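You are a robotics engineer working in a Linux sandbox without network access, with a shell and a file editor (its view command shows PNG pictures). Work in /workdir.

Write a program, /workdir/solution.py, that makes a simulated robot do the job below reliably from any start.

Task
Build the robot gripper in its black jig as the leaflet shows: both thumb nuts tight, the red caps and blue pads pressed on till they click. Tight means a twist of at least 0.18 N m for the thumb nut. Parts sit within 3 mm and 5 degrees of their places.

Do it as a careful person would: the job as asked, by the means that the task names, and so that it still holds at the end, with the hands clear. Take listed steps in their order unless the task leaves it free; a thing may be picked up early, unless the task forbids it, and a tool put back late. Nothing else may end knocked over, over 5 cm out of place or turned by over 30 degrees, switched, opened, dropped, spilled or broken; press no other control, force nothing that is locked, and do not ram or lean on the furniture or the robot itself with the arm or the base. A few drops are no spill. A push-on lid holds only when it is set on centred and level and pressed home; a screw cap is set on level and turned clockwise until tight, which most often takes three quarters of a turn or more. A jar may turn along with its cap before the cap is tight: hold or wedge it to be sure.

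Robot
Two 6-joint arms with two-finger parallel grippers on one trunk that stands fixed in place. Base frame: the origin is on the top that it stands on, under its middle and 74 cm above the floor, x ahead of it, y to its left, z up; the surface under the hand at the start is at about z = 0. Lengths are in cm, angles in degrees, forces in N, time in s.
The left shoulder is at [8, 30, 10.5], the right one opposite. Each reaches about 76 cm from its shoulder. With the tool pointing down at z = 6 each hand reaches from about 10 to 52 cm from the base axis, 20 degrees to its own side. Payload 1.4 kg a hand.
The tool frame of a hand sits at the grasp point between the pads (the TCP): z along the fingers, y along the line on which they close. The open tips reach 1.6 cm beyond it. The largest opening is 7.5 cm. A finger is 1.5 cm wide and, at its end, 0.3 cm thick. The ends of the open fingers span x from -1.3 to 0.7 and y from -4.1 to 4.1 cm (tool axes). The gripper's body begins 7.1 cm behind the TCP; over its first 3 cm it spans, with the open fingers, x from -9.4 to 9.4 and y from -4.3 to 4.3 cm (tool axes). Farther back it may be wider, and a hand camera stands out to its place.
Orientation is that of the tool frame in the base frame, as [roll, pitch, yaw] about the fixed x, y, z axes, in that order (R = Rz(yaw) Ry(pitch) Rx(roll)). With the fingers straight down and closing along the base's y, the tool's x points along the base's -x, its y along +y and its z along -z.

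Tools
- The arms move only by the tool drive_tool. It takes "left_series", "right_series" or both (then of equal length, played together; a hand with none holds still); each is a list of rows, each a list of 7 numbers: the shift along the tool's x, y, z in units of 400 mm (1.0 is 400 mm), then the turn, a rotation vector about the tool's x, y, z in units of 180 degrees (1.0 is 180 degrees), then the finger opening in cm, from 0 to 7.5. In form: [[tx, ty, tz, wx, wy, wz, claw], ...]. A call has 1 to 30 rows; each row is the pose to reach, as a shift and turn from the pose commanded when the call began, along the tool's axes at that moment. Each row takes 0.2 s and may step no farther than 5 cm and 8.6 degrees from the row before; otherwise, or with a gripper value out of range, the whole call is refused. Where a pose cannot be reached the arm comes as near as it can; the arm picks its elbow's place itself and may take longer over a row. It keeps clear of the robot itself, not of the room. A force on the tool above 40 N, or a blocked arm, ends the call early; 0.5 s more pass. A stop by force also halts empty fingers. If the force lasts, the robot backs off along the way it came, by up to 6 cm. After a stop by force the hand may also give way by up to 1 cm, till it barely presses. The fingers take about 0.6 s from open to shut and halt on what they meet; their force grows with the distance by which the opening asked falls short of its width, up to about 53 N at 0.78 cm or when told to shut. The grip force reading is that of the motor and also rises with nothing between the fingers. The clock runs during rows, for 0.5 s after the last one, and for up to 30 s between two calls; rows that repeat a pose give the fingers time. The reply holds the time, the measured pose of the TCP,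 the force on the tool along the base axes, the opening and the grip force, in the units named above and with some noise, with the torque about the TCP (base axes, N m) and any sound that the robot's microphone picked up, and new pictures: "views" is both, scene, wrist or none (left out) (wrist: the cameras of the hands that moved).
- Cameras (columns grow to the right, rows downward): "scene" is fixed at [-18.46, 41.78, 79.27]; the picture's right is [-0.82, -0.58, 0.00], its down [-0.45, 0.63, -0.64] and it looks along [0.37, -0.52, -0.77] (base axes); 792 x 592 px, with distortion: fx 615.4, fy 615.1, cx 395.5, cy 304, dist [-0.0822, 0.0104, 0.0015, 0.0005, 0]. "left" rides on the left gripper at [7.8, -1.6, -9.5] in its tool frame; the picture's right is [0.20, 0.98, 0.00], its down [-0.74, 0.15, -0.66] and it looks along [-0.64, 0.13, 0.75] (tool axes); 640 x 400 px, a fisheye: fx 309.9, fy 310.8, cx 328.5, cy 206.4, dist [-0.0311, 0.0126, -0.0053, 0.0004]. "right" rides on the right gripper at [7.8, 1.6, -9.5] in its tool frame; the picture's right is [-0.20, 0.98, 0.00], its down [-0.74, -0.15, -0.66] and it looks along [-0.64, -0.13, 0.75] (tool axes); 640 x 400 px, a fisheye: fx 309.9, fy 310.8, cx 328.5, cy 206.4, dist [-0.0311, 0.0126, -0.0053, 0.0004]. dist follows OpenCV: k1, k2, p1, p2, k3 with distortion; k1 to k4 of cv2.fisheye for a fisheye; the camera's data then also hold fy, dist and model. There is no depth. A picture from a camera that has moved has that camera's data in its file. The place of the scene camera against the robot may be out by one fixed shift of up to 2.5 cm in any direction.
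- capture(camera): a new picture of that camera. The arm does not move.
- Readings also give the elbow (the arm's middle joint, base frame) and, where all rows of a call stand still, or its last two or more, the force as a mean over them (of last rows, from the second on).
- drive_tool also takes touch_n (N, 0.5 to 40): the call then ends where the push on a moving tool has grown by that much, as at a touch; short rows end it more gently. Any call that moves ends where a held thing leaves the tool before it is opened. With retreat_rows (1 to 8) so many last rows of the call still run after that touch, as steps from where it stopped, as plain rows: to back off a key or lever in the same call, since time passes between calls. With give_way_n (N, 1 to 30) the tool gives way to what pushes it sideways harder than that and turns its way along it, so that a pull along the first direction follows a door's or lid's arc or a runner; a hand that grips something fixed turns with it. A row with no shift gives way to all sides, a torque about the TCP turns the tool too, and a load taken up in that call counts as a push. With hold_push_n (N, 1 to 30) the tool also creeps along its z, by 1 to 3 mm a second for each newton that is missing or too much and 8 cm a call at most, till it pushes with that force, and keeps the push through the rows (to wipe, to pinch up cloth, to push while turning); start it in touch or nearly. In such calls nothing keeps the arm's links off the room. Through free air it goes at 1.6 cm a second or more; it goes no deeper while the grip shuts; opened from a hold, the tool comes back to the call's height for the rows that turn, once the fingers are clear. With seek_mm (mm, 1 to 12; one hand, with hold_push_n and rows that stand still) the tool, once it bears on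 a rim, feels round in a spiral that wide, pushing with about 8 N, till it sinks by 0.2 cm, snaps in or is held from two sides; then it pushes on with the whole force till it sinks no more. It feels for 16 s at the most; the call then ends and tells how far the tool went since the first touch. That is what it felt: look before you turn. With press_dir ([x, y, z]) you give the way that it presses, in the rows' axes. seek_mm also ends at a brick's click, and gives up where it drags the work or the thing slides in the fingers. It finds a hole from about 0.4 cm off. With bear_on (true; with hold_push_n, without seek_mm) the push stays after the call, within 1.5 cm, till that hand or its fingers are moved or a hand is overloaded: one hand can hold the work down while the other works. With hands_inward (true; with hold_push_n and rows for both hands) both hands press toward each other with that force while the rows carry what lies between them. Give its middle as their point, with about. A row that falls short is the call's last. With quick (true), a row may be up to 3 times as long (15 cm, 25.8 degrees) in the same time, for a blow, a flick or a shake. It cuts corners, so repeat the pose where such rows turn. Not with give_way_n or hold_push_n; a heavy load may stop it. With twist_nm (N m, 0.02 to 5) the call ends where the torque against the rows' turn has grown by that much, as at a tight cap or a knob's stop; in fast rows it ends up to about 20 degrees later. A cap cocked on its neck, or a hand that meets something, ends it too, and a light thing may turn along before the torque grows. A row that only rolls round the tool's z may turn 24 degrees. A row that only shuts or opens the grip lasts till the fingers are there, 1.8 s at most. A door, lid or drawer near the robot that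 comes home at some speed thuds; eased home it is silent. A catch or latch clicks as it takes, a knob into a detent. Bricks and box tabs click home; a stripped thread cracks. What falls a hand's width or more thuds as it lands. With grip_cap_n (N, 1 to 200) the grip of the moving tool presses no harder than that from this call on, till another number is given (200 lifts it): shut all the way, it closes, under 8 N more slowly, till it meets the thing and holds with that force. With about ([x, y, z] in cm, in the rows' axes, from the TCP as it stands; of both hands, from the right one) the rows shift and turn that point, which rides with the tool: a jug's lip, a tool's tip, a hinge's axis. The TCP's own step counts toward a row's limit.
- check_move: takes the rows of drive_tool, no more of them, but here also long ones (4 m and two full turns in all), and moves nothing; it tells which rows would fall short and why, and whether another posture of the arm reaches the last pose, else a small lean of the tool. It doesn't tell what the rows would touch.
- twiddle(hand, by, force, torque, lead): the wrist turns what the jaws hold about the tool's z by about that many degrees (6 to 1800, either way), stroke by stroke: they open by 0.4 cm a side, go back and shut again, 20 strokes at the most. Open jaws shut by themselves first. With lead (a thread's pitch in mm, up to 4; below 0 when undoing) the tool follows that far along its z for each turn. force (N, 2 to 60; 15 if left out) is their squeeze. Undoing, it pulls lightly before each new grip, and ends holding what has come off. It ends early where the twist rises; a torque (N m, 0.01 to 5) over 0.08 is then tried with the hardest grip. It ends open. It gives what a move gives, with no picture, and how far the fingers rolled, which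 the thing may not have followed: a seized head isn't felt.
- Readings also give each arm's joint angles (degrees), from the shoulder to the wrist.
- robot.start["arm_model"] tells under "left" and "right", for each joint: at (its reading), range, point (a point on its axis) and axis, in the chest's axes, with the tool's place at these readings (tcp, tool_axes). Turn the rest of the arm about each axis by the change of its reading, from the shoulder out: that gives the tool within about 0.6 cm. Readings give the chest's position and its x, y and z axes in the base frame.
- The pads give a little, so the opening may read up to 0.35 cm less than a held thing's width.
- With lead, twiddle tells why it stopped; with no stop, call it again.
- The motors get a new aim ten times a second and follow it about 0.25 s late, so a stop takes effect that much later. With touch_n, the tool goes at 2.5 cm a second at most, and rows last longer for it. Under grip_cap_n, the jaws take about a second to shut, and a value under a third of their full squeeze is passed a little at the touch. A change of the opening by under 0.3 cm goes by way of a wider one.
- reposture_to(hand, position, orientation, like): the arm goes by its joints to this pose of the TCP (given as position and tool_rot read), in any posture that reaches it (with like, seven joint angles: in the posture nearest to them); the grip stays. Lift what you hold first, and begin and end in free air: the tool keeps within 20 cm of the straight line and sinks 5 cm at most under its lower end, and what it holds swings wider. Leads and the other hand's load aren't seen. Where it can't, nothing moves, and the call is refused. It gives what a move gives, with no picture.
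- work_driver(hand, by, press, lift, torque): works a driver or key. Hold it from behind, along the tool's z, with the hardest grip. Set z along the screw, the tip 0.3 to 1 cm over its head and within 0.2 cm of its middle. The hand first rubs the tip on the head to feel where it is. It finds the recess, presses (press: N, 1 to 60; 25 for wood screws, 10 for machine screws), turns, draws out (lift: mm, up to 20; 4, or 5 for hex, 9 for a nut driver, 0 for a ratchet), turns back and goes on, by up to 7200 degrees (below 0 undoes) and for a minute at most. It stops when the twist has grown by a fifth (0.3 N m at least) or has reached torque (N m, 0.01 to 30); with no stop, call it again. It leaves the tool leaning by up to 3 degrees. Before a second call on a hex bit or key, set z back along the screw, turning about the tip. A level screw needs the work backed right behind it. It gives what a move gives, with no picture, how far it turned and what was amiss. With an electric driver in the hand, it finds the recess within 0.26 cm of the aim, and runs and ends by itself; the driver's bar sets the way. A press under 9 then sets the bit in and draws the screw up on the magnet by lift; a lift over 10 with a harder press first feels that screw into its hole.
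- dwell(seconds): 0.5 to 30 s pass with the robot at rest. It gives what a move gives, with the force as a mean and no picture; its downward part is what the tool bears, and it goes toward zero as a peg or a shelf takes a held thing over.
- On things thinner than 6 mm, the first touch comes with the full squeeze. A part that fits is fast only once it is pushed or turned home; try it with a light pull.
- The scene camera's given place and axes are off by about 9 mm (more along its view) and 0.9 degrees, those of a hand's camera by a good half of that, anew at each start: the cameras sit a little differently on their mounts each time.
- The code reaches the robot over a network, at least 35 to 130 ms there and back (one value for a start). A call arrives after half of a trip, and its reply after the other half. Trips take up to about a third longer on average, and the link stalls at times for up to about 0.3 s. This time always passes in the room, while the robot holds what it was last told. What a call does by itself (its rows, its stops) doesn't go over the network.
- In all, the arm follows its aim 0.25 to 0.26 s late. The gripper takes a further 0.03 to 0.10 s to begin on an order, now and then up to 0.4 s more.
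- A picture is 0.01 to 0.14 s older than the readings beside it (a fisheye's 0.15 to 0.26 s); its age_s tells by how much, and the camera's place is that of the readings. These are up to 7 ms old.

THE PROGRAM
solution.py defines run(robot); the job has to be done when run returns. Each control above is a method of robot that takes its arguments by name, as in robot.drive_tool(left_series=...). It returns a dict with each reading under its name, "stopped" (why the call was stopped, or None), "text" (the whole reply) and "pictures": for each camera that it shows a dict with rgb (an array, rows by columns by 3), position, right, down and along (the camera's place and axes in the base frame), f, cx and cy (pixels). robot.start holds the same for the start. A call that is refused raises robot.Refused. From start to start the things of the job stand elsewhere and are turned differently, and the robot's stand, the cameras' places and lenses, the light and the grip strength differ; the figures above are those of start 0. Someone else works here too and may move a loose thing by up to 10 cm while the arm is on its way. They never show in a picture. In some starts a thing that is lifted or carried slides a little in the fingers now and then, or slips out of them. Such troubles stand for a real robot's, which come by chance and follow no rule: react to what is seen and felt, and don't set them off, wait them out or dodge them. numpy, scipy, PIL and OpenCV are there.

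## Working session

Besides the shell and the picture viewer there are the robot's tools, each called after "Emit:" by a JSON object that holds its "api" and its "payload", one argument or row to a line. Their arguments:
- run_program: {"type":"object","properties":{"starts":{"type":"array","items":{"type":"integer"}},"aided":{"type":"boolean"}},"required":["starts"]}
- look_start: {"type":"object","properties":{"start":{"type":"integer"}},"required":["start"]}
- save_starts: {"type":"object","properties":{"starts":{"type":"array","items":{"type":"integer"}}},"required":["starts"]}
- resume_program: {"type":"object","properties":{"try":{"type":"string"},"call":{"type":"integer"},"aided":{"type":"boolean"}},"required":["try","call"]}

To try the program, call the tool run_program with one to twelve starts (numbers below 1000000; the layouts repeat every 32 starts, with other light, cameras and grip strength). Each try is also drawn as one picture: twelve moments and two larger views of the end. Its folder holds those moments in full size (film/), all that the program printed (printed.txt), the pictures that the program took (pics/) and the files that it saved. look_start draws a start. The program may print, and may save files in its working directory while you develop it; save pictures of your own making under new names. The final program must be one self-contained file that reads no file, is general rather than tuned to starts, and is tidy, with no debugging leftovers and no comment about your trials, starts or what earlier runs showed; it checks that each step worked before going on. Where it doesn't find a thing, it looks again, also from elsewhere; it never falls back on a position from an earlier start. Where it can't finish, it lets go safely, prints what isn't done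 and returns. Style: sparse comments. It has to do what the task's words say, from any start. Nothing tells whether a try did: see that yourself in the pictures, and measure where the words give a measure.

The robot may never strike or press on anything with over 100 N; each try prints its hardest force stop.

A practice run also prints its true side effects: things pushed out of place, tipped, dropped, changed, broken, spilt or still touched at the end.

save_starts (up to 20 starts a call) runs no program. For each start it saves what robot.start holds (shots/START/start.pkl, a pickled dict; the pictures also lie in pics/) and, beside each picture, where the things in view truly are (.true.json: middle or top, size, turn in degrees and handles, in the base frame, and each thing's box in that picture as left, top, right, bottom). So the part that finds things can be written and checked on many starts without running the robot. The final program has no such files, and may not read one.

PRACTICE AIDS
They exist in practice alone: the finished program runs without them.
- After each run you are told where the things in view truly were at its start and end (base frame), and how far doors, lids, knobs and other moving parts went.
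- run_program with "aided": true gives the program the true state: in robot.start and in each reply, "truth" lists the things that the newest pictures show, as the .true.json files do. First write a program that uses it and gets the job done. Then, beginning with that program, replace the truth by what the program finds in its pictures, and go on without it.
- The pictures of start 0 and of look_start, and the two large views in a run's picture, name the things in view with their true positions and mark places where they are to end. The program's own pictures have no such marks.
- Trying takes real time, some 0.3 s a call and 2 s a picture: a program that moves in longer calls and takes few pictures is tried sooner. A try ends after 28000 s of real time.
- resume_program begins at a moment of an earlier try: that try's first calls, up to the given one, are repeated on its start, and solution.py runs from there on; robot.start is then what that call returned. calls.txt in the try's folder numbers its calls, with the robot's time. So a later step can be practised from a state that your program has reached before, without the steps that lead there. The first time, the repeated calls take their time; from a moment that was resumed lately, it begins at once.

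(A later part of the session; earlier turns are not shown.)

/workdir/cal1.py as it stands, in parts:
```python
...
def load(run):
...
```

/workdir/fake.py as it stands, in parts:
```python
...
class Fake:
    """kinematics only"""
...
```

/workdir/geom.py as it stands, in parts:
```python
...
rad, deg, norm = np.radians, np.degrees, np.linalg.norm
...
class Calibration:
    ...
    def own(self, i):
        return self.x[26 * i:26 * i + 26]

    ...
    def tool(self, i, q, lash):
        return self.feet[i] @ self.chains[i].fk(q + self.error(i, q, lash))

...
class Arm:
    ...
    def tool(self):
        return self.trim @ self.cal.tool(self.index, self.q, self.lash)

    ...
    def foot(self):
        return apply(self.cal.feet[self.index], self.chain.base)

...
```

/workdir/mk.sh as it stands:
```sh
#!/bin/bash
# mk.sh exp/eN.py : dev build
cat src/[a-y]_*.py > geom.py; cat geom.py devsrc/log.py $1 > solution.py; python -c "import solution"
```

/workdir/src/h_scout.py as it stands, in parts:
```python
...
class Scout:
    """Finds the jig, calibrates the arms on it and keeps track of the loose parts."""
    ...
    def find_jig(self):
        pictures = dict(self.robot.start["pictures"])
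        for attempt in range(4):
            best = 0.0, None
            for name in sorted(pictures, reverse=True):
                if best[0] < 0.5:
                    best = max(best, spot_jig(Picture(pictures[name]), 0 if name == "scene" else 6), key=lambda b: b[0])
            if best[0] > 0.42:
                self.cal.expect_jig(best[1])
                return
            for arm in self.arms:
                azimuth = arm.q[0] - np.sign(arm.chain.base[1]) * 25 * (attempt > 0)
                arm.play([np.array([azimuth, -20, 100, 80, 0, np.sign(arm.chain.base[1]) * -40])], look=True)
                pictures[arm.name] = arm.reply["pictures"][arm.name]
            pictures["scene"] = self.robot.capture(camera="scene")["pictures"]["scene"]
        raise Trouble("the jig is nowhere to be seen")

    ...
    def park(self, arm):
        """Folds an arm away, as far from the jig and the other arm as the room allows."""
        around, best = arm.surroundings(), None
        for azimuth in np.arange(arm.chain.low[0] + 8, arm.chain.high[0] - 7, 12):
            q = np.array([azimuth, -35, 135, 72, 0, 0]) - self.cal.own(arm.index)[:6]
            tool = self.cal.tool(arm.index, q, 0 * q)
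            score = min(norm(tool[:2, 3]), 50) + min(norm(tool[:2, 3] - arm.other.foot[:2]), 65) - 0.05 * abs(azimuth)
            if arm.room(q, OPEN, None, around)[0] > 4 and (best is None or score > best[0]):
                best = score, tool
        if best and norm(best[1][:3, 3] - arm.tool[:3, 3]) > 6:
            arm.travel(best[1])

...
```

```bash
cd /workdir; cat devsrc/log.py exp/e3.py fake.py dev.py mm.py; ls runs runs/* | head -60; cat shots/0/pics/*scene*.true.json | head -50
```

```text
# ================================================================ dev harness
import pickle, time, traceback, os
LOG = dict(calls=[], fits=[], views=[], notes=[])
class Tap:
    def __init__(s, robot):
        s.robot, s.start, s.Refused, s.n = robot, robot.start, robot.Refused, 0
    def __getattr__(s, name):
        def call(**kw):
            t = time.time(); r = getattr(s.robot, name)(**kw); s.n += 1
            for cam, p in (r.get("pictures") or {}).items(): p["tag"] = (s.n, cam)
            LOG["calls"].append((s.n, name, kw, {k: v for k, v in r.items() if k != "pictures"}, time.time() - t))
            return r
        return call
_pi, _fi, _vi = Picture.__init__, Fit.__init__, View.__init__
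def pinit(s, p): _pi(s, p); s.tag = p.get("tag", (0, None))
def finit(s, picture, shape, pose, *a, **k):
    _fi(s, picture, shape, pose, *a, **k)
    t = s.trace; kind = next((n for n, x in SHAPES.items() if x is shape), "jaws")
    w = t.match(t.moved(s.pose), 0.8)[1] if hasattr(t, "offsets") else np.zeros(len(t.p))
    LOG["fits"].append((picture.tag, kind, s.pose, s.support, s.seen, t.pixels(s.pose).astype(np.float32), w.astype(np.float16)))
def vinit(s, arm):
    _vi(s, arm); LOG["views"].append((s.picture.tag, s.state, arm.width, s.cal.x.copy(), arm.held and (arm.held.kind, arm.held.pose)))
Picture.__init__, Fit.__init__, View.__init__ = pinit, finit, vinit
np.set_printoptions(precision=2, suppress=True, linewidth=200)
def harness(robot, body):
    tap = Tap(robot); t0 = time.time()
    try: body(tap)
    except Exception: print(traceback.format_exc()[-900:])
    print("calls", tap.n, "cpu %.0f real %.0f" % (time.process_time(), time.time() - t0), "sim", LOG["calls"] and LOG["calls"][-1][3].get("time"))
    pickle.dump(LOG, open("log.pkl", "wb"))
def body(robot):
    s=Scout(robot);s.get_ready();LOG['x']=s.cal.x;LOG['cov']=s.cal.cov;LOG['leaflet']=s.bench.leaflet.pose
    print(s.cal.x[-3:],s.cal.own(0)[:6],s.cal.own(1)[:6],'leaf',s.bench.leaflet.pose[:2,3],'%.2f'%s.bench.leaflet.quality)
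def run(robot): harness(robot,body)
from geom import *
import pickle,time,json
np.set_printoptions(precision=2,suppress=True,linewidth=200)
class Fake:
    """kinematics only"""
    class Refused(Exception): pass
    def __init__(s,n):
        s.start=pickle.load(open(f'/workdir/shots/{n}/start.pkl','rb'));s.state=dict(s.start);s.rows=0
    def drive_tool(s,views=None,**kw):
        for h in ('left','right'):
            if h+'_series' in kw:
                R=np.array(kw[h+'_series']);s.rows+=len(R);P=[np.eye(4)]+[from_vec(r[:6]*(40,40,40,180,180,180)) for r in R]
                d=np.array([to_vec(inv(a)@b) for a,b in zip(P,P[1:])]);assert norm(d[:,:3],axis=1).max()<5 and norm(d[:,3:],axis=1).max()<8.6,d
                T=read_pose(s.state,h)@P[-1];s.state={**s.state,h+'_position':list(T[:3,3]),h+'_tool_rot':list(Rotation.from_matrix(T[:3,:3]).as_euler('xyz',degrees=True)),h+'_grip_width':R[-1,6]}
        return s.state
import pickle,json
from geom_old import *
np.set_printoptions(precision=2,suppress=True,linewidth=200)
def ortho(rgb,lens,cam,F,xr,yr,ppc):
    """picture of plane z=0 of frame F; image up=+y of F, right=+x"""
    xs=np.arange(xr[0],xr[1],1/ppc);ys=np.arange(yr[1],yr[0],-1/ppc)
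    X,Y=np.meshgrid(xs,ys);P=np.stack([X,Y,0*X],-1)
    uv=lens.project(apply(inv(cam)@F,P)).astype(np.float32)
    return cv2.remap(rgb,uv,None,cv2.INTER_CUBIC)
def grid(im,xr,yr,ppc,step=1,col=(0,255,0)):
    im=im.copy()
    for x in np.arange(np.ceil(xr[0]),xr[1],step):
        for y in np.arange(np.ceil(yr[0]),yr[1],step):
            cv2.circle(im,(int(round((x-xr[0])*ppc)),int(round((yr[1]-y)*ppc))),1,col,-1)
        cv2.putText(im,'%g'%x,(int((x-xr[0])*ppc)-5,12),0,.35,col,1)
    for y in np.arange(np.ceil(yr[0]),yr[1],step): cv2.putText(im,'%g'%y,(0,int((yr[1]-y)*ppc)+4),0,.35,col,1)
    return im
def sheet(ims,cols,fn='v/a.png'):
    H=max(i.shape[0] for i in ims);W=max(i.shape[1] for i in ims)
    ims=[cv2.copyMakeBorder(np.ascontiguousarray(i),0,H-i.shape[0],0,W-i.shape[1],0) for i in ims]
    while len(ims)%cols: ims.append(np.zeros_like(ims[0]))
    cv2.imwrite(fn,np.vstack([np.hstack(ims[i:i+cols]) for i in range(0,len(ims),cols)])[:,:,::-1])
def draw(pic,traces,scale=3,box=None,pad=25):
    if box is None:
        uv=np.vstack([t.uv for t in traces]+[np.zeros((0,2))]); 
        if len(uv)==0: uv=np.array([[300,180],[340,220]])
        lo=np.maximum(uv.min(0)-pad,0).astype(int);hi=(uv.max(0)+pad).astype(int);box=(*lo,*hi)
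    x0,y0,x1,y1=box
    im=cv2.resize(pic.rgb[y0:y1,x0:x1],None,fx=scale,fy=scale,interpolation=cv2.INTER_CUBIC)
    for t in traces:
        w=t.match(np.zeros(len(t.uv)),.8)[1] if hasattr(t,'offsets') else np.ones(len(t.uv))
        for (u,v),k in zip(t.uv,w):
            cv2.circle(im,(int(((u-x0+.5)*scale-.5)*8),int(((v-y0+.5)*scale-.5)*8)),6,(0,255,0) if k>.4 else (255,0,255),-1,cv2.LINE_AA,3)
    return im
import sys,cv2,numpy as np
# usage: mm.py out cols scale rot180 files...
out,cols,sc,rot=sys.argv[1],int(sys.argv[2]),float(sys.argv[3]),int(sys.argv[4])
ims=[]
for f in sys.argv[5:]:
    im=cv2.imread(f)
    if rot: im=im[::-1,::-1].copy()
    im=cv2.resize(im,None,fx=sc,fy=sc,interpolation=cv2.INTER_CUBIC if sc>1 else cv2.INTER_AREA)
    cv2.putText(im,f.split('/')[-1][:-4],(5,18),0,0.6,(0,255,255),2)
    ims.append(im)
H=max(i.shape[0] for i in ims);W=max(i.shape[1] for i in ims)
ims=[cv2.copyMakeBorder(i,0,H-i.shape[0],0,W-i.shape[1],0) for i in ims]
while len(ims)%cols: ims.append(np.zeros_like(ims[0]))
cv2.imwrite(out,np.vstack([np.hstack(ims[i:i+cols]) for i in range(0,len(ims),cols)]))
runs:
002_start1
004_start0
005_start0
005_start32
006_start41
006_start73
006_start9
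007_start105
007_start9

runs/002_start1:
pics

runs/004_start0:
c0.pkl
c1.pkl
c10.pkl
c11.pkl
c12.pkl
c13.pkl
c14.pkl
c15.pkl
c16.pkl
c2.pkl
c3.pkl
c4.pkl
c5.pkl
c6.pkl
c7.pkl
c8.pkl
c9.pkl
calls.txt
film
film.png
pics
printed.txt
solution.py

runs/005_start0:
calls.txt
film
film.png
log.pkl
pics
printed.txt
solution.py

runs/005_start32:
calls.txt
film
film.png
log.pkl
pics
printed.txt
solution.py

runs/006_start41:
calls.txt
film
{"time_s": 0.0, "things": [{"name": "gripper palm", "centre": [9.4, 13.1, 2.1], "size": [11.6, 5.8, 4.1], "yaw": 44.0, "tilt": 0, "foot_top_z": [0.0, 4.1], "box": [316, 411, 403, 460]}, {"name": "left gripper finger", "centre": [26.4, 23.7, 1.7], "size": [4.9, 9.7, 3.3], "yaw": 3.0, "tilt": 0, "foot_top_z": [0.0, 3.3], "box": [183, 396, 253, 450]}, {"name": "right gripper finger", "centre": [39.2, 14.1, 1.7], "size": [4.9, 9.7, 3.3], "yaw": 82.0, "tilt": 0, "foot_top_z": [0.0, 3.3], "box": [196, 312, 236, 356]}, {"name": "pivot pin", "centre": [32.9, -21.0, 2.1], "size": [0.8, 0.8, 3.3], "yaw": -89.0, "tilt": 0, "foot_top_z": [0.4, 3.7], "box": [367, 214, 372, 226]}, {"name": "finger link", "centre": [41.7, -19.3, 0.5], "size": [1.6, 7.8, 1.0], "yaw": -41.0, "tilt": 0, "foot_top_z": [0.0, 1.0], "box": [306, 207, 347, 221]}, {"name": "pivot pin", "centre": [32.9, -24.6, 2.1], "size": [0.8, 0.8, 3.3], "yaw": -89.0, "tilt": 0, "foot_top_z": [0.4, 3.7], "box": [379, 203, 383, 214]}, {"name": "finger link", "centre": [48.0, -30.5, 0.5], "size": [1.6, 7.8, 1.0], "yaw": 68.0, "tilt": 0, "foot_top_z": [0.0, 1.0], "box": [326, 158, 350, 184]}, {"name": "pivot pin", "centre": [33.0, -28.2, 2.1], "size": [0.8, 0.8, 3.3], "yaw": -89.0, "tilt": 0, "foot_top_z": [0.4, 3.7], "box": [390, 192, 395, 204]}, {"name": "finger link", "centre": [12.6, -20.8, 0.5],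 "size": [1.6, 7.8, 1.0], "yaw": -104.0, "tilt": 0, "foot_top_z": [0.0, 1.0], "box": [448, 261, 484, 292]}, {"name": "pivot pin", "centre": [33.0, -31.8, 2.1], "size": [0.8, 0.8, 3.3], "yaw": -89.0, "tilt": 0, "foot_top_z": [0.4, 3.7], "box": [401, 182, 405, 193]}, {"name": "finger link", "centre": [20.8, -35.2, 0.5], "size": [1.6, 7.8, 1.0], "yaw": -111.0, "tilt": 0, "foot_top_z": [0.0, 1.0], "box": [453, 197, 482, 224]}, {"name": "palm cover", "centre": [26.6, 5.0, 0.4], "size": [11.6, 5.0, 0.8], "yaw": 176.0, "tilt": 0, "foot_top_z": [0.0, 0.8], "box": [267, 311, 340, 369]}, {"name": "finger pad", "centre": [24.0, -51.0, 1.0], "size": [1.5, 3.0, 2.0], "yaw": -54.0, "tilt": 0, "foot_top_z": [0.0, 2.0]}, {"name": "pin cap", "centre": [25.7, -43.9, 0.7], "size": [1.5, 1.5, 1.4], "yaw": -43.0, "tilt": 0, "foot_top_z": [0.0, 1.4], "box": [465, 171, 473, 180]}, {"name": "pin cap", "centre": [29.8, -38.9, 0.7], "size": [1.5, 1.5, 1.4], "yaw": 17.0, "tilt": 0, "foot_top_z": [0.0, 1.4], "box": [433, 177, 441, 186]}, {"name": "thumb nut", "centre": [29.9, 14.8, 0.8], "size": [2.6, 2.6, 1.5], "yaw": 170.0, "tilt": 0, "foot_top_z": [0.0, 1.5], "box": [235, 361, 252, 379]}]}
```

View /workdir/start0/pics/000_scene.png

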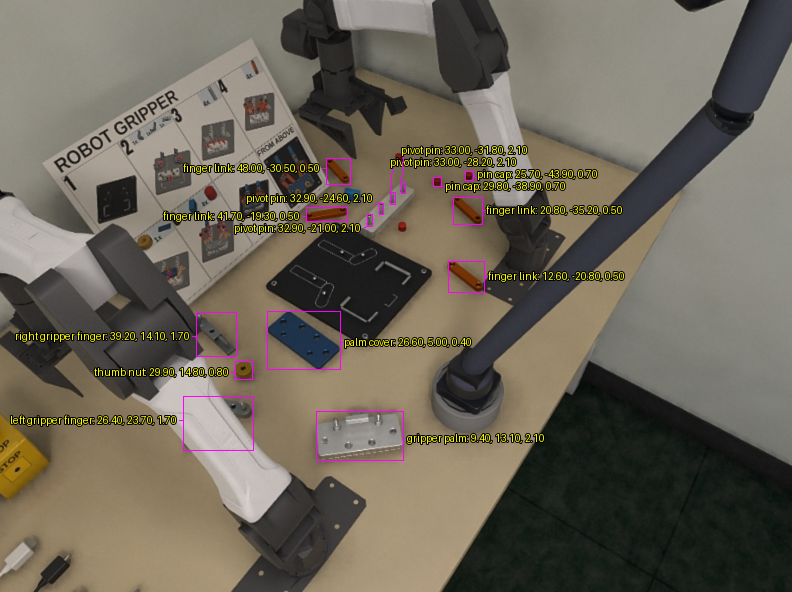

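```bash
cd /workdir; python - <<'E'
import re
s=open('src/h_scout.py').read()
s=s.replace('''        pictures = dict(self.robot.start["pictures"])
        for attempt in range(4):''','''        pictures = {"scene": self.robot.start["pictures"]["scene"]}
        for attempt in range(4):''')
s=s.replace("q = np.array([azimuth, -35, 135, 72, 0, 0]) - self.cal.own(arm.index)[:6]","q = np.array([azimuth, -20, 100, 80, 0, 0]) - self.cal.own(arm.index)[:6]")
open('src/h_scout.py','w').write(s)
E
./mk.sh exp/e3.py; cat > t_fake.py <<'E'
from fake import *
import sys
for n in map(int,sys.argv[1:]):
    r=Fake(n); s=Scout(r); t=time.time()
    try: s.find_jig()
    except Exception as e: print(n,'nojig',repr(e)); continue
    far, near = sorted(s.arms, key=lambda arm: -norm(arm.foot[:2]))
    s.park(far); print(n,far.name,far.q,far.tool[:3,3],r.rows,'%.1f'%(time.time()-t))
    s.park(near); print(n,near.name,near.q,near.tool[:3,3],r.rows,'%.1f'%(time.time()-t))
E
python t_fake.py 0 3 9 10 16 20
```

```text
0 left [ 27. -20. 100.  80.  -0.  -0.] [-49.66  -4.21  21.37] 15 0.8
0 right [-128.  -20.  100.   80.   -0.   -0.] [ 35.15 -34.65  21.37] 35 0.9
3 right [ -8. -20. 100.  80.   0.  -0.] [39.98 -6.02 21.37] 6 0.8
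3 left [ 87. -20. 100.  80.  -0.  -0.] [-42.78 -24.73  21.37] 20 0.9
9 left [ 39. -20. 100.  80.   0.   0.] [-48.62 -12.36  21.37] 8 0.8
9 right [-128.  -20.  100.   80.   -0.   -0.] [ 39.71 -40.31  21.39] 31 0.9
10 right [ -8. -20. 100.  80.  -0.   0.] [-46.35 -48.83  21.37] 6 0.7
10 left [-165.  -20.  100.   80.   -0.   -0.] [-33.91  19.63  21.37] 36 0.8
16 nojig AttributeError("'Fake' object has no attribute 'capture'")
20 left [ 15. -20. 100.  80.  -0.  -0.] [-49.39  -8.53  21.37] 6 0.7
20 right [-116.  -20.  100.   80.    0.    0.] [ 33.84 -36.43  21.37] 24 0.7
```

Emit:
{"api": "run_program", "payload": {
  "starts": [0,3,10,16]
}}

```text
start 0: the program ran to its end; ended at 150 s after 39 calls; force stops 0; side effects: none; picture: runs/008_start0/film.png
truly, at the start (base frame, cm): gripper palm middle [9.4, 13.1, 2.1], turned 44.0 degrees; left gripper finger middle [26.4, 23.7, 1.7], turned 3.0 degrees; right gripper finger middle [39.2, 14.1, 1.7], turned 82.0 degrees; pivot pin middle [32.9, -21.0, 2.1], turned -89.0 degrees; finger link middle [41.7, -19.3, 0.5], turned -41.0 degrees; pivot pin middle [32.9, -24.6, 2.1], turned -89.0 degrees; finger link middle [48.0, -30.5, 0.5], turned 68.0 degrees; pivot pin middle [33.0, -28.2, 2.1], turned -89.0 degrees; finger link middle [12.6, -20.8, 0.5], turned -104.0 degrees; pivot pin middle [33.0, -31.8, 2.1], turned -89.0 degrees; finger link middle [20.8, -35.2, 0.5], turned -111.0 degrees; palm cover middle [26.6, 5.0, 0.4], turned 176.0 degrees; finger pad middle [24.0, -51.0, 1.0], turned -54.0 degrees; pin cap middle [25.7, -43.9, 0.7], turned -43.0 degrees; pin cap middle [29.8, -38.9, 0.7], turned 17.0 degrees; thumb nut middle [29.9, 14.8, 0.8], turned 170.0 degrees
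truly, at the end (base frame, cm): gripper palm middle [9.4, 13.1, 2.1], turned 44.0 degrees; left gripper finger middle [26.4, 23.7, 1.7], turned 3.0 degrees; pivot pin middle [32.9, -21.0, 2.1], turned -89.0 degrees; finger link middle [41.7, -19.3, 0.5], turned -41.0 degrees; pivot pin middle [32.9, -24.6, 2.1], turned -89.0 degrees; finger link middle [48.0, -30.5, 0.5], turned 68.0 degrees; pivot pin middle [33.0, -28.2, 2.1], turned -89.0 degrees; finger link middle [12.6, -20.8, 0.5], turned -104.0 degrees; pivot pin middle [33.0, -31.8, 2.1], turned -89.0 degrees; finger link middle [20.8, -35.2, 0.5], turned -111.0 degrees; finger pad middle [24.0, -51.0, 1.0], turned -54.0 degrees; pin cap middle [25.7, -43.9, 0.7], turned -43.0 degrees; pin cap middle [29.8, -38.9, 0.7], turned 17.0 degrees; finger pad middle [40.7, -25.9, 1.0], turned 111.0 degrees; pin cap middle [40.4, -40.9, 0.7], turned 117.0 degrees; pin cap middle [28.2, -24.5, 0.7], turned 66.0 degrees
right 9
left 9
[ -9.35 -28.3   90.27] [ 0.09  0.27 -0.01 -0.25 -1.16 -0.16] [ 0.56 -0.66  0.3  -0.15 -3.08  0.87] leaf [-3.75 18.6 ] 0.70
calls 39 cpu 8 real 97 sim 149.9

start 3: the program ran to its end; ended at 164 s after 41 calls; force stops 0; side effects: none; picture: runs/008_start3/film.png
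truly, at the start (base frame, cm): gripper palm middle [22.5, 42.0, 2.1], turned 29.0 degrees; left gripper finger middle [44.8, 40.9, 1.7], turned -169.0 degrees; right gripper finger middle [18.6, 20.8, 1.7], turned -88.0 degrees; pivot pin middle [35.8, -7.6, 2.1], turned -69.0 degrees; finger link middle [12.2, -16.4, 0.5], turned -64.0 degrees; pivot pin middle [37.1, -11.0, 2.1], turned -69.0 degrees; finger link middle [46.1, 5.3, 0.5], turned 11.0 degrees; pivot pin middle [38.3, -14.3, 2.1], turned -69.0 degrees; finger link middle [13.1, -4.9, 0.5], turned 105.0 degrees; pivot pin middle [39.6, -17.7, 2.1], turned -69.0 degrees; finger link middle [31.6, -29.2, 0.5], turned -107.0 degrees; palm cover middle [36.9, 43.1, 0.4], turned -87.0 degrees; thumb nut middle [41.4, 27.1, 0.8], turned 163.0 degrees; finger pad middle [51.4, -14.3, 1.0], turned -76.0 degrees; pin cap middle [49.8, -9.9, 0.7], turned 56.0 degrees; pin cap middle [36.6, 20.6, 0.7], turned 1.0 degrees
truly, at the end (base frame, cm): gripper palm middle [22.5, 42.0, 2.1], turned 29.0 degrees; left gripper finger middle [44.8, 40.9, 1.7], turned -169.0 degrees; right gripper finger middle [18.6, 20.8, 1.7], turned -88.0 degrees; pivot pin middle [35.8, -7.6, 2.1], turned -69.0 degrees; finger link middle [12.2, -16.4, 0.5], turned -64.0 degrees; pivot pin middle [37.1, -11.0, 2.1], turned -69.0 degrees; finger link middle [46.1, 5.3, 0.5], turned 11.0 degrees; pivot pin middle [38.3, -14.3, 2.1], turned -69.0 degrees; finger link middle [13.1, -4.9, 0.5], turned 105.0 degrees; pivot pin middle [39.6, -17.7, 2.1], turned -69.0 degrees; finger link middle [31.6, -29.2, 0.5], turned -107.0 degrees; palm cover middle [36.9, 43.1, 0.4], turned -87.0 degrees; thumb nut middle [41.4, 27.1, 0.8],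 turned 163.0 degrees; finger pad middle [51.4, -14.3, 1.0], turned -76.0 degrees; pin cap middle [49.8, -9.9, 0.7], turned 56.0 degrees; pin cap middle [36.6, 20.6, 0.7], turned 1.0 degrees
left 9
right 9
[  6.37 -32.95  90.81] [-0.62  0.2   0.61 -1.51 -0.31 -0.86] [-1.31 -0.33  0.12  0.74  2.74 -2.51] leaf [-6.2 20. ] 0.60
calls 41 cpu 8 real 101 sim 164.2

start 10: the program ran to its end; ended at 124 s after 36 calls; force stops 0; side effects: none; picture: runs/008_start10/film.png
truly, at the start (base frame, cm): gripper palm middle [23.6, 2.1, 2.1], turned -9.0 degrees; left gripper finger middle [8.7, 14.1, 1.7], turned -42.0 degrees; right gripper finger middle [-8.2, 20.6, 1.7], turned -121.0 degrees; pivot pin middle [32.6, 45.1, 2.1], turned 26.0 degrees; finger link middle [51.9, 30.8, 0.5], turned -25.0 degrees; pivot pin middle [35.8, 46.7, 2.1], turned 26.0 degrees; finger link middle [52.9, 57.4, 0.5], turned 129.0 degrees; pivot pin middle [39.1, 48.2, 2.1], turned 26.0 degrees; finger link middle [38.4, 71.5, 0.5], turned -92.0 degrees; pivot pin middle [42.3, 49.8, 2.1], turned 26.0 degrees; finger link middle [39.9, 28.4, 0.5], turned -10.0 degrees; palm cover middle [-14.1, 3.8, 0.4], turned -12.0 degrees; thumb nut middle [3.5, 7.7, 0.8], turned 112.0 degrees; finger pad middle [46.7, 43.8, 1.0], turned 156.0 degrees; pin cap middle [16.6, 19.7, 0.7], turned -46.0 degrees; pin cap middle [32.3, 66.0, 0.7], turned 45.0 degrees
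truly, at the end (base frame, cm): gripper palm middle [23.6, 2.1, 2.1], turned -9.0 degrees; left gripper finger middle [8.7, 14.1, 1.7], turned -42.0 degrees; right gripper finger middle [-8.2, 20.6, 1.7], turned -121.0 degrees; pivot pin middle [32.6, 45.1, 2.1], turned 26.0 degrees; finger link middle [51.9, 30.8, 0.5], turned -25.0 degrees; pivot pin middle [35.8, 46.7, 2.1], turned 26.0 degrees; finger link middle [52.9, 57.4, 0.5], turned 129.0 degrees; pivot pin middle [39.1, 48.2, 2.1], turned 26.0 degrees; finger link middle [38.4, 71.5, 0.5], turned -92.0 degrees; pivot pin middle [42.3, 49.8, 2.1], turned 26.0 degrees; finger link middle [39.9, 28.4, 0.5], turned -10.0 degrees; palm cover middle [-14.1, 3.8, 0.4], turned -12.0 degrees; thumb nut middle [3.5, 7.7, 0.8], turned 112.0 degrees; finger pad middle [46.7, 43.8, 1.0], turned 156.0 degrees; pin cap middle [16.6, 19.7, 0.7], turned -46.0 degrees; pin cap middle [32.3, 66.0, 0.7], turned 45.0 degrees
left 9
right 9
[-39.18  -8.58 -43.8 ] [-1.21  0.25  0.53 -2.18  0.19  1.03] [-1.49  1.    0.35  0.74  1.79  1.61] leaf [-1.  17.5] 0.00
calls 36 cpu 11 real 88 sim 123.6

start 16: the program ran to its end; ended at 145 s after 40 calls; force stops 0; side effects: none; picture: runs/008_start16/film.png
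truly, at the start (base frame, cm): gripper palm middle [30.1, 23.1, 2.1], turned 85.0 degrees; left gripper finger middle [43.1, 35.0, 1.7], turned -99.0 degrees; right gripper finger middle [17.8, 4.4, 1.7], turned 12.0 degrees; pivot pin middle [35.7, -10.0, 2.1], turned -84.0 degrees; finger link middle [30.5, -32.4, 0.5], turned -142.0 degrees; pivot pin middle [36.1, -13.5, 2.1], turned -84.0 degrees; finger link middle [18.7, -8.3, 0.5], turned 151.0 degrees; pivot pin middle [36.5, -17.1, 2.1], turned -84.0 degrees; finger link middle [45.1, -30.1, 0.5], turned -173.0 degrees; pivot pin middle [36.9, -20.7, 2.1], turned -84.0 degrees; finger link middle [26.7, -7.1, 0.5], turned -125.0 degrees; palm cover middle [23.3, 48.2, 0.4], turned 2.0 degrees; thumb nut middle [18.7, 36.2, 0.8], turned -111.0 degrees; finger pad middle [29.9, -18.5, 1.0], turned -44.0 degrees; pin cap middle [46.7, -9.5, 0.7], turned -62.0 degrees; pin cap middle [46.2, 2.3, 0.7], turned -20.0 degrees
truly, at the end (base frame, cm): gripper palm middle [30.1, 23.1, 2.1], turned 85.0 degrees; left gripper finger middle [43.1, 35.0, 1.7], turned -99.0 degrees; right gripper finger middle [17.8, 4.4, 1.7], turned 12.0 degrees; pivot pin middle [35.7, -10.0, 2.1], turned -84.0 degrees; finger link middle [30.5, -32.4, 0.5], turned -142.0 degrees; pivot pin middle [36.1, -13.5, 2.1], turned -84.0 degrees; finger link middle [18.7, -8.3, 0.5], turned 151.0 degrees; pivot pin middle [36.5, -17.1, 2.1], turned -84.0 degrees; finger link middle [45.1, -30.1, 0.5], turned -173.0 degrees; pivot pin middle [36.9, -20.7, 2.1], turned -84.0 degrees; finger link middle [26.7, -7.1, 0.5], turned -125.0 degrees; palm cover middle [23.3, 48.2, 0.4], turned 2.0 degrees; thumb nut middle [18.7, 36.2, 0.8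], turned -111.0 degrees; finger pad middle [29.9, -18.5, 1.0], turned -44.0 degrees; pin cap middle [46.7, -9.5, 0.7], turned -62.0 degrees; pin cap middle [46.2, 2.3, 0.7], turned -20.0 degrees
left 9
right 9
[  5.97 -32.75  88.85] [ 1.25 -0.03  0.44  2.48  1.04 -3.34] [ 1.95  0.06  0.29 -1.29 -3.46  0.15] leaf [ 0.1  18.95] 0.69
calls 40 cpu 10 real 99 sim 145.1
```

```bash
cd /workdir; ls runs/008_start0/pics | grep png | tr '\n' ' '; python mm.py v/a.png 5 0.6 0 $(ls runs/008_start0/pics/*.png | grep -v scene | head -35)
```

```text
000_left.png 000_right.png 000_scene.png 002_right.png 004_right.png 006_right.png 007_right.png 009_right.png 010_right.png 012_right.png 014_right.png 015_right.png 017_right.png 018_right.png 020_right.png 021_right.png 025_right.png 026_right.png 027_right.png 029_right.png 030_right.png 033_left.png 037_left.png 038_left.png 039_left.png 041_left.png 042_left.png 044_left.png 045_left.png 046_left.png 048_left.png 049_left.png 051_left.png 052_left.png 054_left.png 055_left.png 057_left.png 
```

View /workdir/v/a.png

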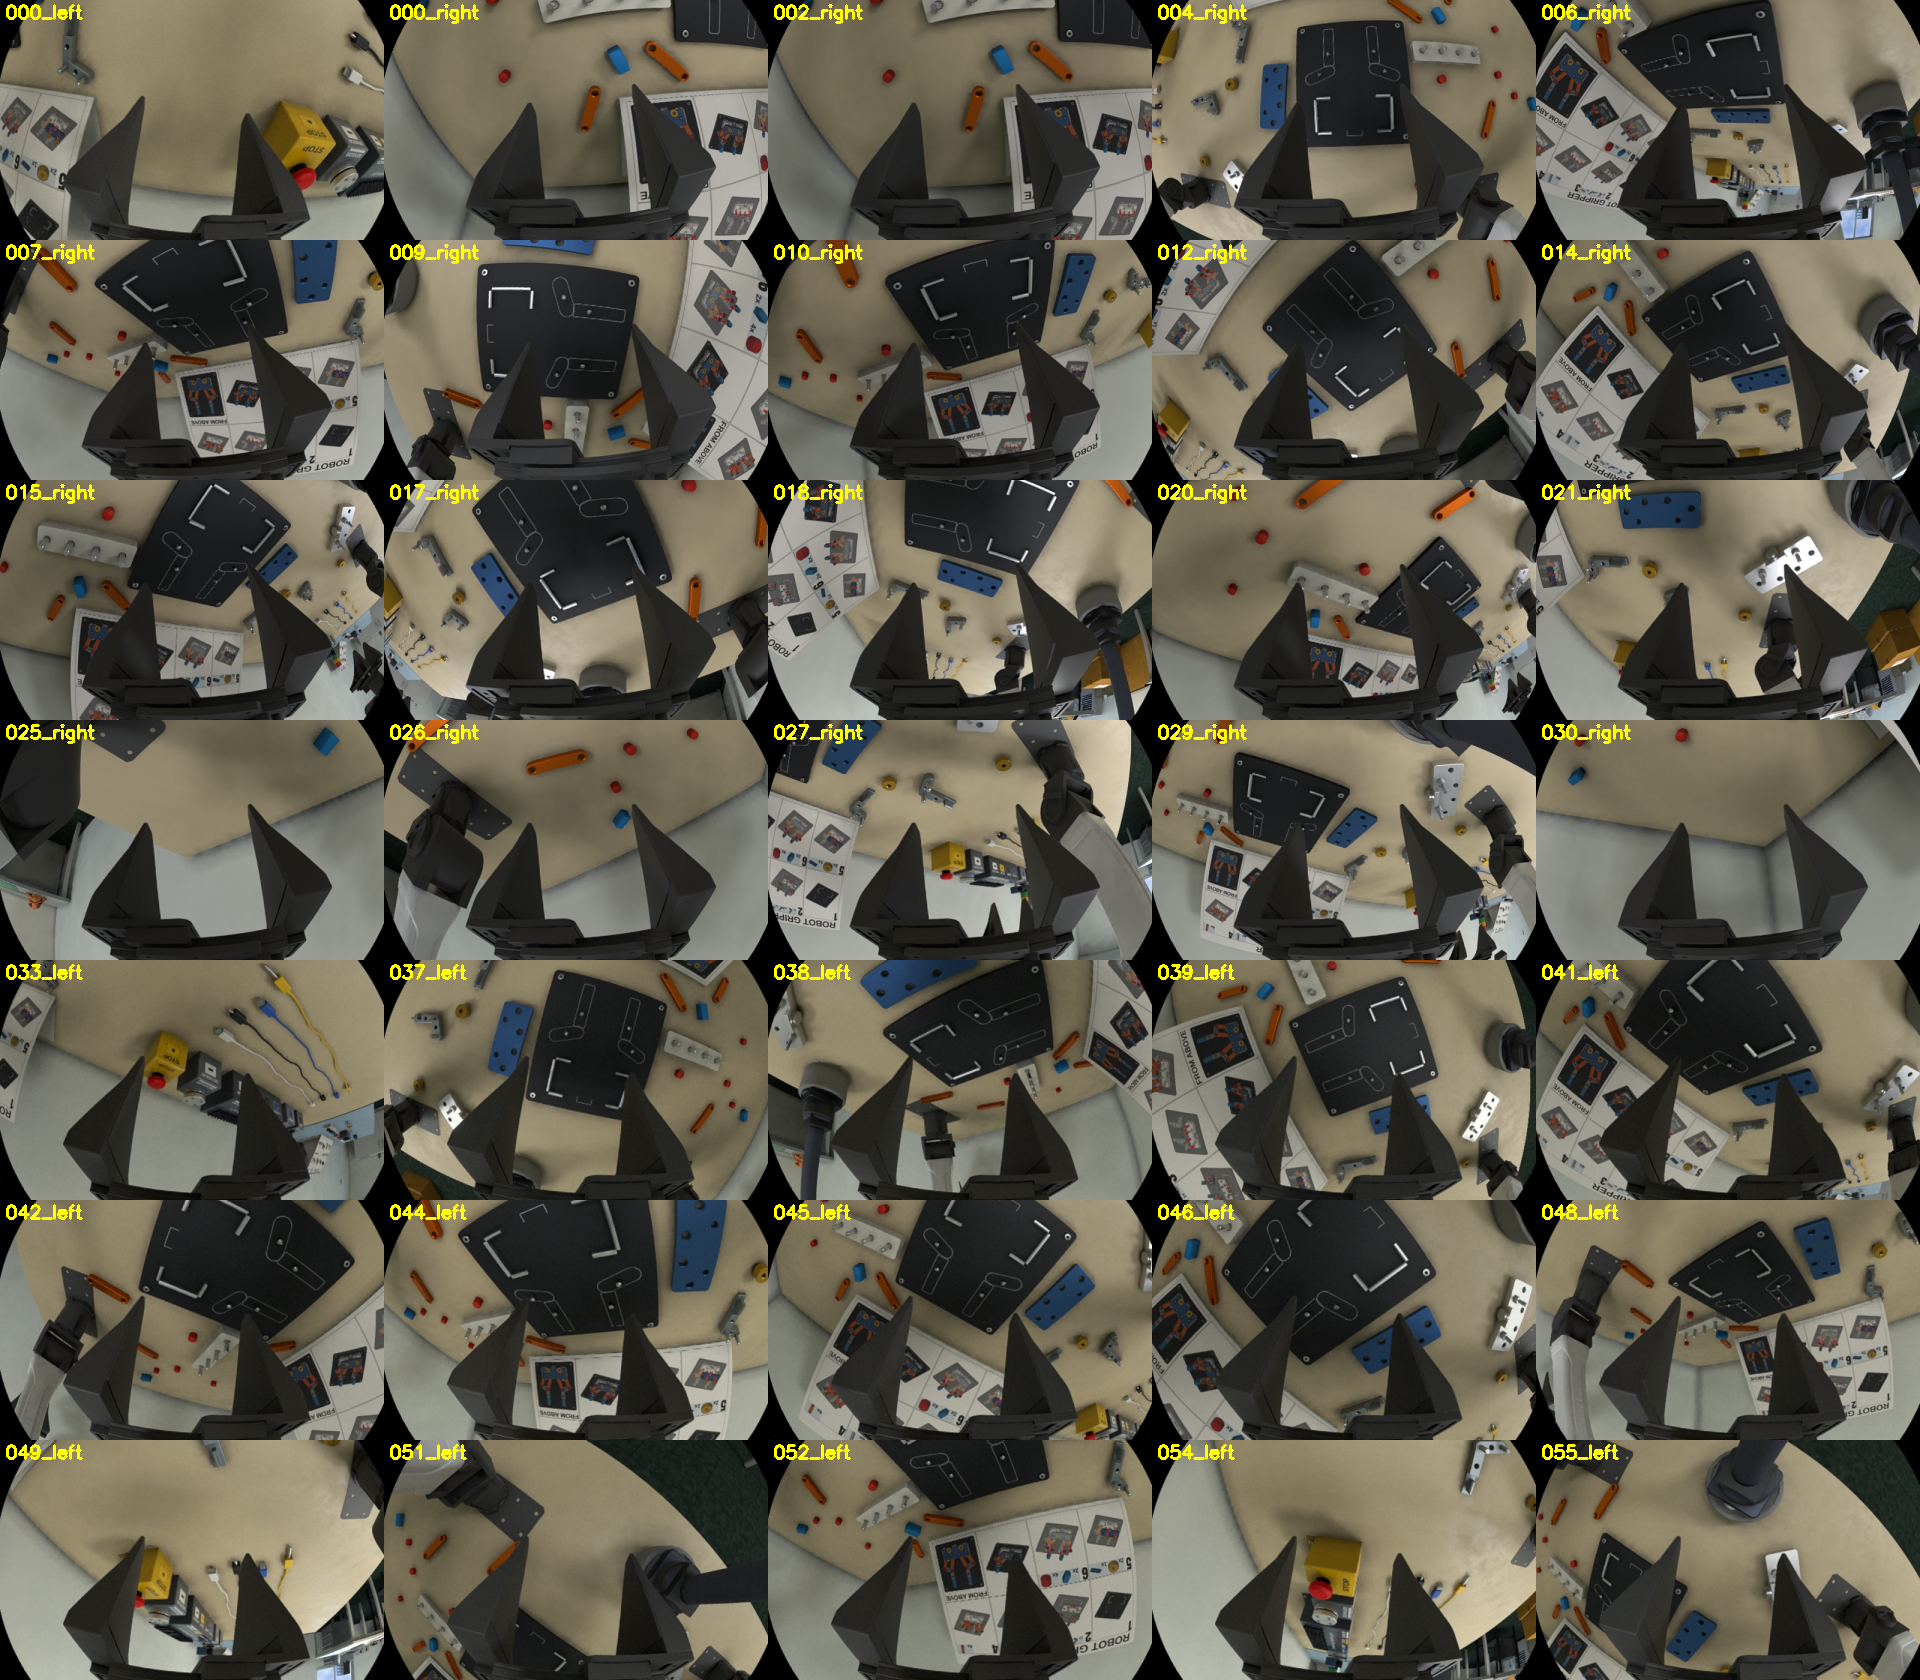

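```bash
cd /workdir; python mm.py v/a.png 5 0.6 0 $(ls runs/008_start10/pics/*.png | grep -v scene | tail -n +3 | head -30)
```

```text
(no output)
```

View /workdir/v/a.png

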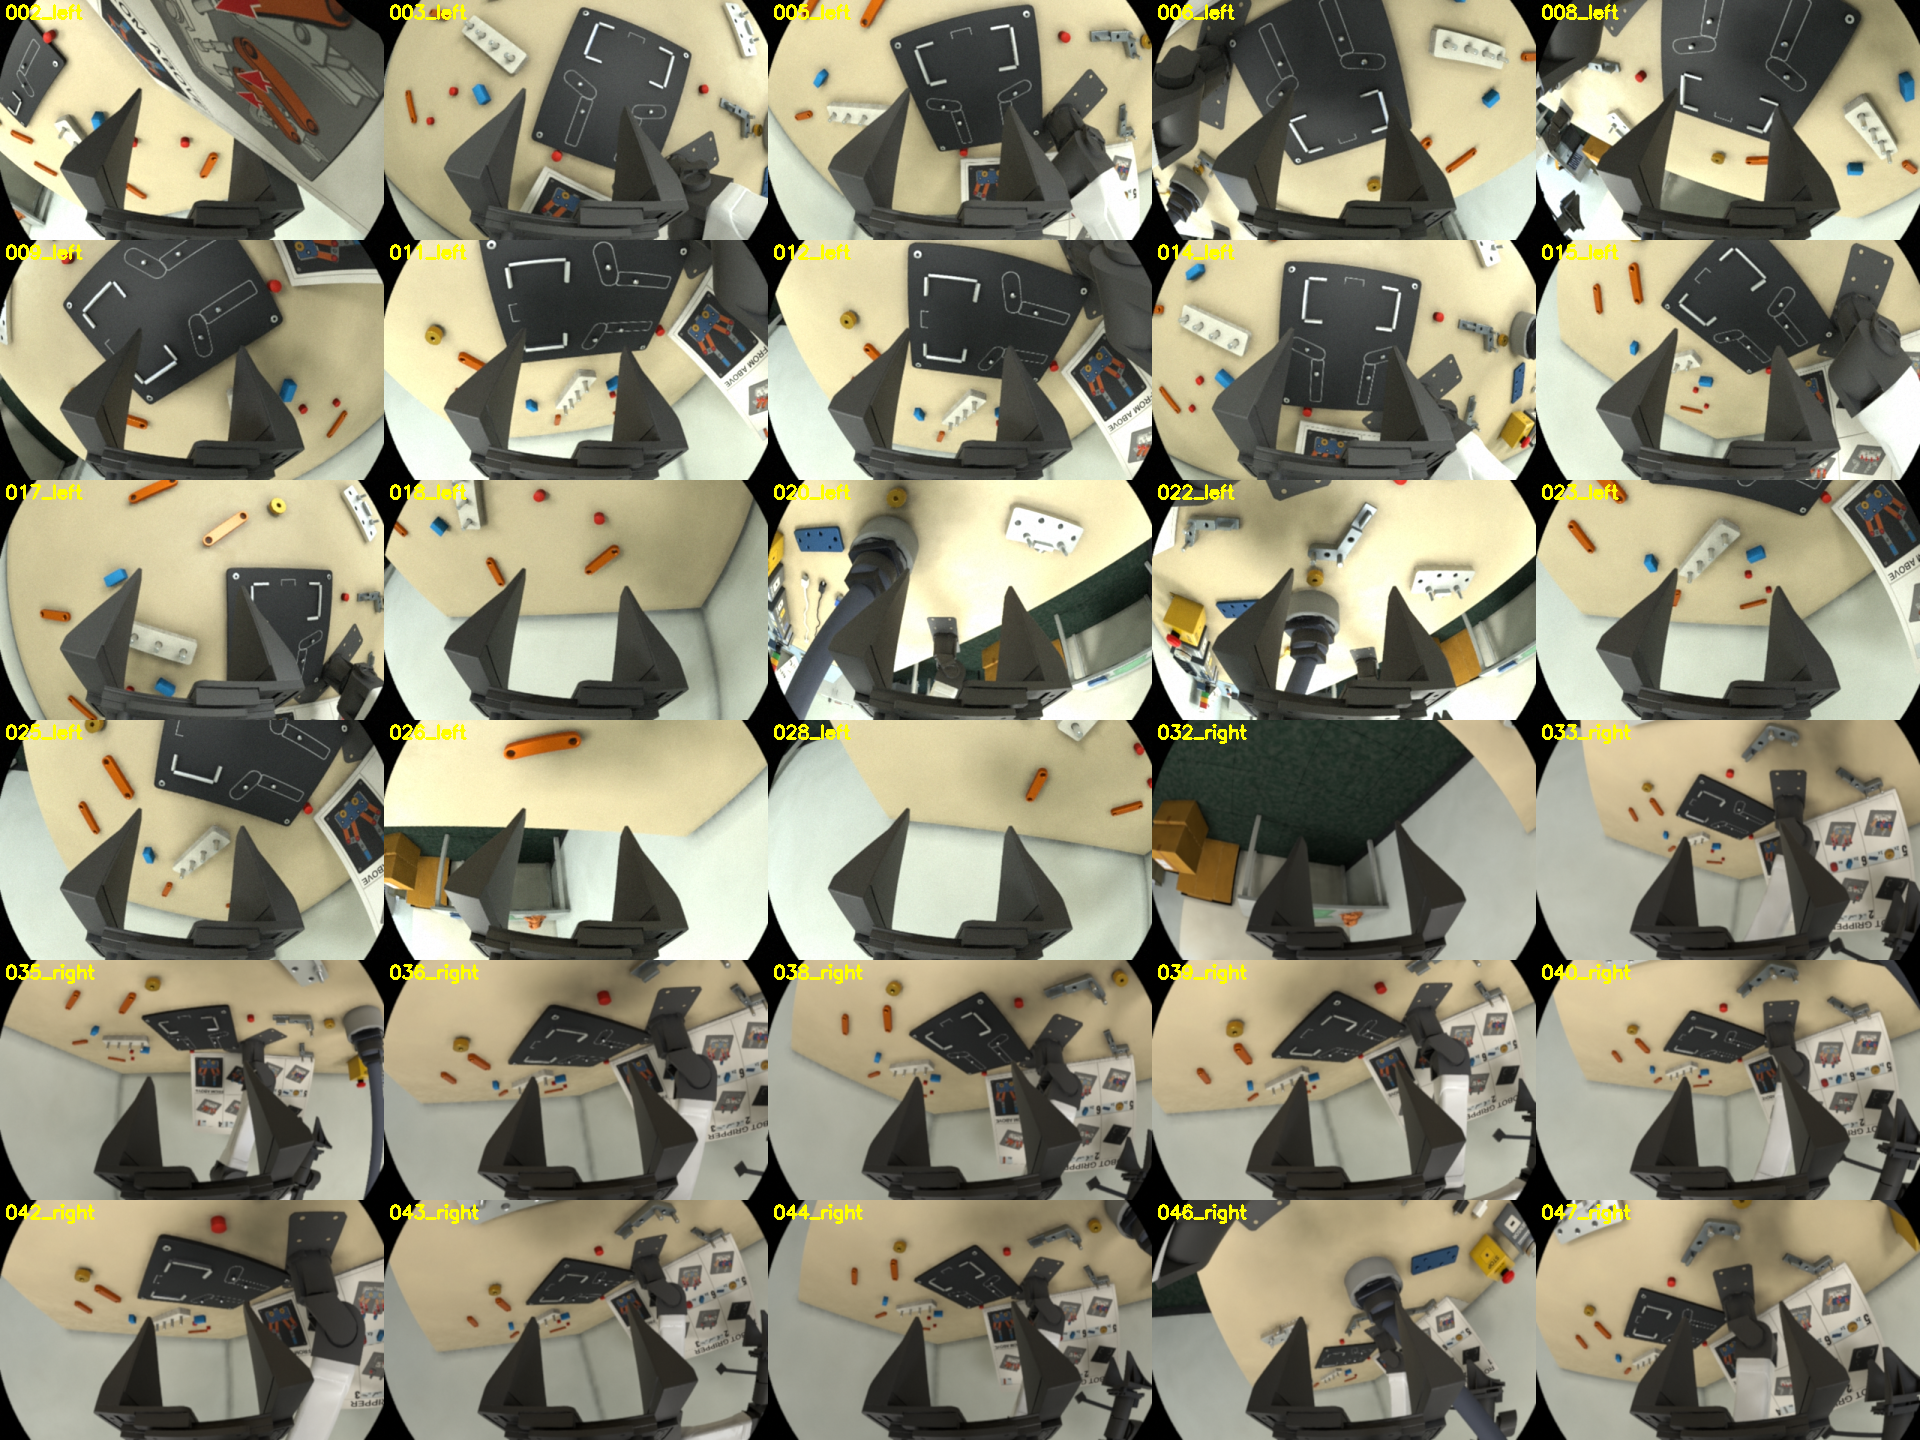

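```bash
cd /workdir; python - <<'E'
from fake import *
for n in range(32):
    s=pickle.load(open(f'shots/{n}/start.pkl','rb'))
    print(n,s['left_position'],s['left_tool_rot'],s['right_position'],s['right_tool_rot'])
E
python mm.py v/a.png 2 1 0 runs/008_start10/pics/000_scene.png runs/008_start10/pics/000_left.png runs/008_start10/film/*0[06].png
```

```text
0 [39.74, 29.58, 11.2] [-179.6, -1.1, -180.0] [39.79, -29.63, 11.89] [179.6, -1.9, 179.8]
1 [39.53, 29.73, 11.71] [-179.9, -1.6, -179.9] [20.82, -62.36, 11.77] [-178.5, -0.3, 179.6]
2 [39.86, 29.64, 11.2] [-179.7, -0.8, -179.9] [18.82, -62.96, 11.75] [-178.9, 0.0, 179.8]
3 [39.76, 29.66, 11.27] [-179.7, -1.1, -180.0] [39.9, -29.66, 11.9] [179.7, -1.6, -179.9]
4 [39.91, 29.63, 11.16] [-179.7, -0.8, -179.9] [39.82, -29.63, 12.01] [179.6, -1.9, 179.9]
5 [39.74, 29.62, 11.24] [-179.7, -0.9, 180.0] [18.83, -63.01, 11.76] [-178.8, 0.1, 179.8]
6 [39.7, 29.67, 11.24] [-179.7, -1.1, -179.9] [39.89, -29.7, 11.89] [179.8, -1.6, 179.7]
7 [39.95, 29.61, 10.73] [-179.7, -0.7, -180.0] [15.9, -54.31, 12.49] [-178.8, -0.4, 179.8]
8 [39.85, 29.62, 11.24] [-179.6, -0.9, 180.0] [18.91, -62.99, 11.79] [-178.9, 0.3, 179.8]
9 [39.72, 29.66, 11.85] [-179.8, -1.2, -179.9] [39.93, -29.6, 11.9] [179.8, -1.5, 179.7]
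10 [18.84, 63.1, 11.08] [178.6, 0.0, -179.8] [39.89, -29.63, 11.91] [179.7, -1.6, 179.9]
11 [39.77, 29.63, 10.27] [-179.6, -1.0, 180.0] [40.03, -29.66, 11.67] [179.8, -1.4, 179.8]
12 [39.68, 29.64, 11.21] [-179.8, -1.3, -179.9] [39.84, -29.63, 11.89] [179.8, -1.7, -179.9]
13 [39.73, 29.62, 10.98] [-179.6, -1.1, 179.9] [40.01, -29.66, 11.67] [179.7, -1.4, 180.0]
14 [39.44, 29.63, 12.16] [-179.6, -1.7, 180.0] [39.56, -29.67, 12.53] [179.7, -2.0, 179.8]
15 [39.82, 29.64, 11.21] [-179.7, -0.9, -179.9] [39.86, -29.71, 11.87] [179.6, -1.7, -178.9]
16 [39.85, 29.69, 11.26] [-179.8, -0.8, -179.8] [39.79, -29.66, 11.98] [179.7, -1.9, 179.8]
17 [39.89, 29.6, 11.19] [-179.6, -0.8, 180.0] [39.82, -29.68, 11.88] [179.7, -1.9, 179.9]
18 [39.75, 29.61, 11.26] [-179.6, -1.0, 180.0] [18.77, -63.08, 11.8] [-178.6, -0.1, 179.7]
19 [39.71, 29.64, 11.84] [-179.7, -1.2, -180.0] [8.44, -64.28, 12.46] [-179.3, -0.6, 179.8]
20 [39.72, 29.7, 11.18] [-179.8, -1.3, -179.9] [39.84, -29.65, 11.88] [179.7, -1.8, 179.9]
21 [39.73, 29.68, 11.06] [-179.8, -1.0, -179.9] [40.02, -29.6, 11.94] [179.6, -0.8, -180.0]
22 [39.74, 29.62, 11.21] [-179.6, -1.1, -180.0] [39.85, -29.62, 11.85] [179.6, -1.7, -179.9]
23 [39.91, 29.62, 11.7] [-179.6, -0.7, 180.0] [39.79, -29.62, 11.98] [179.6, -1.8, 180.0]
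24 [39.23, 29.65, 11.54] [-179.7, -2.2, 180.0] [39.84, -29.71, 11.87] [-180.0, -1.6, 179.8]
25 [39.72, 29.6, 11.82] [-179.6, -1.0, -180.0] [39.91, -29.64, 11.88] [179.6, -1.6, -180.0]
26 [39.82, 29.59, 11.19] [-179.6, -0.8, -180.0] [39.85, -29.61, 11.83] [179.6, -1.7, -179.9]
27 [39.82, 29.64, 10.67] [-179.7, -0.9, -180.0] [39.95, -29.68, 11.63] [179.7, -1.6, 179.9]
28 [39.95, 29.66, 10.97] [-179.8, -0.7, 180.0] [39.8, -29.68, 11.91] [179.6, -1.9, -179.1]
29 [39.79, 29.63, 11.21] [-179.7, -1.0, -180.0] [39.83, -29.65, 11.91] [179.7, -1.9, 179.9]
30 [39.65, 29.6, 11.21] [-179.6, -1.3, 180.0] [39.87, -29.67, 11.9] [179.7, -1.8, 179.8]
31 [39.85, 29.59, 11.75] [-179.6, -0.8, 180.0] [39.49, -29.68, 12.46] [179.7, -2.3, 179.8][ WARN:0@0.045] global loadsave.cpp:275 findDecoder imread_('runs/008_start10/film/*0[06].png'): can't open/read file: check file path/integrity
Traceback (most recent call last):
  File "/workdir/mm.py", line 8, in <module>
    im=cv2.resize(im,None,fx=sc,fy=sc,interpolation=cv2.INTER_CUBIC if sc>1 else cv2.INTER_AREA)
cv2.error: OpenCV(4.12.0) /io/opencv/modules/imgproc/src/resize.cpp:4208: error: (-215:Assertion failed) !ssize.empty() in function 'resize'
```

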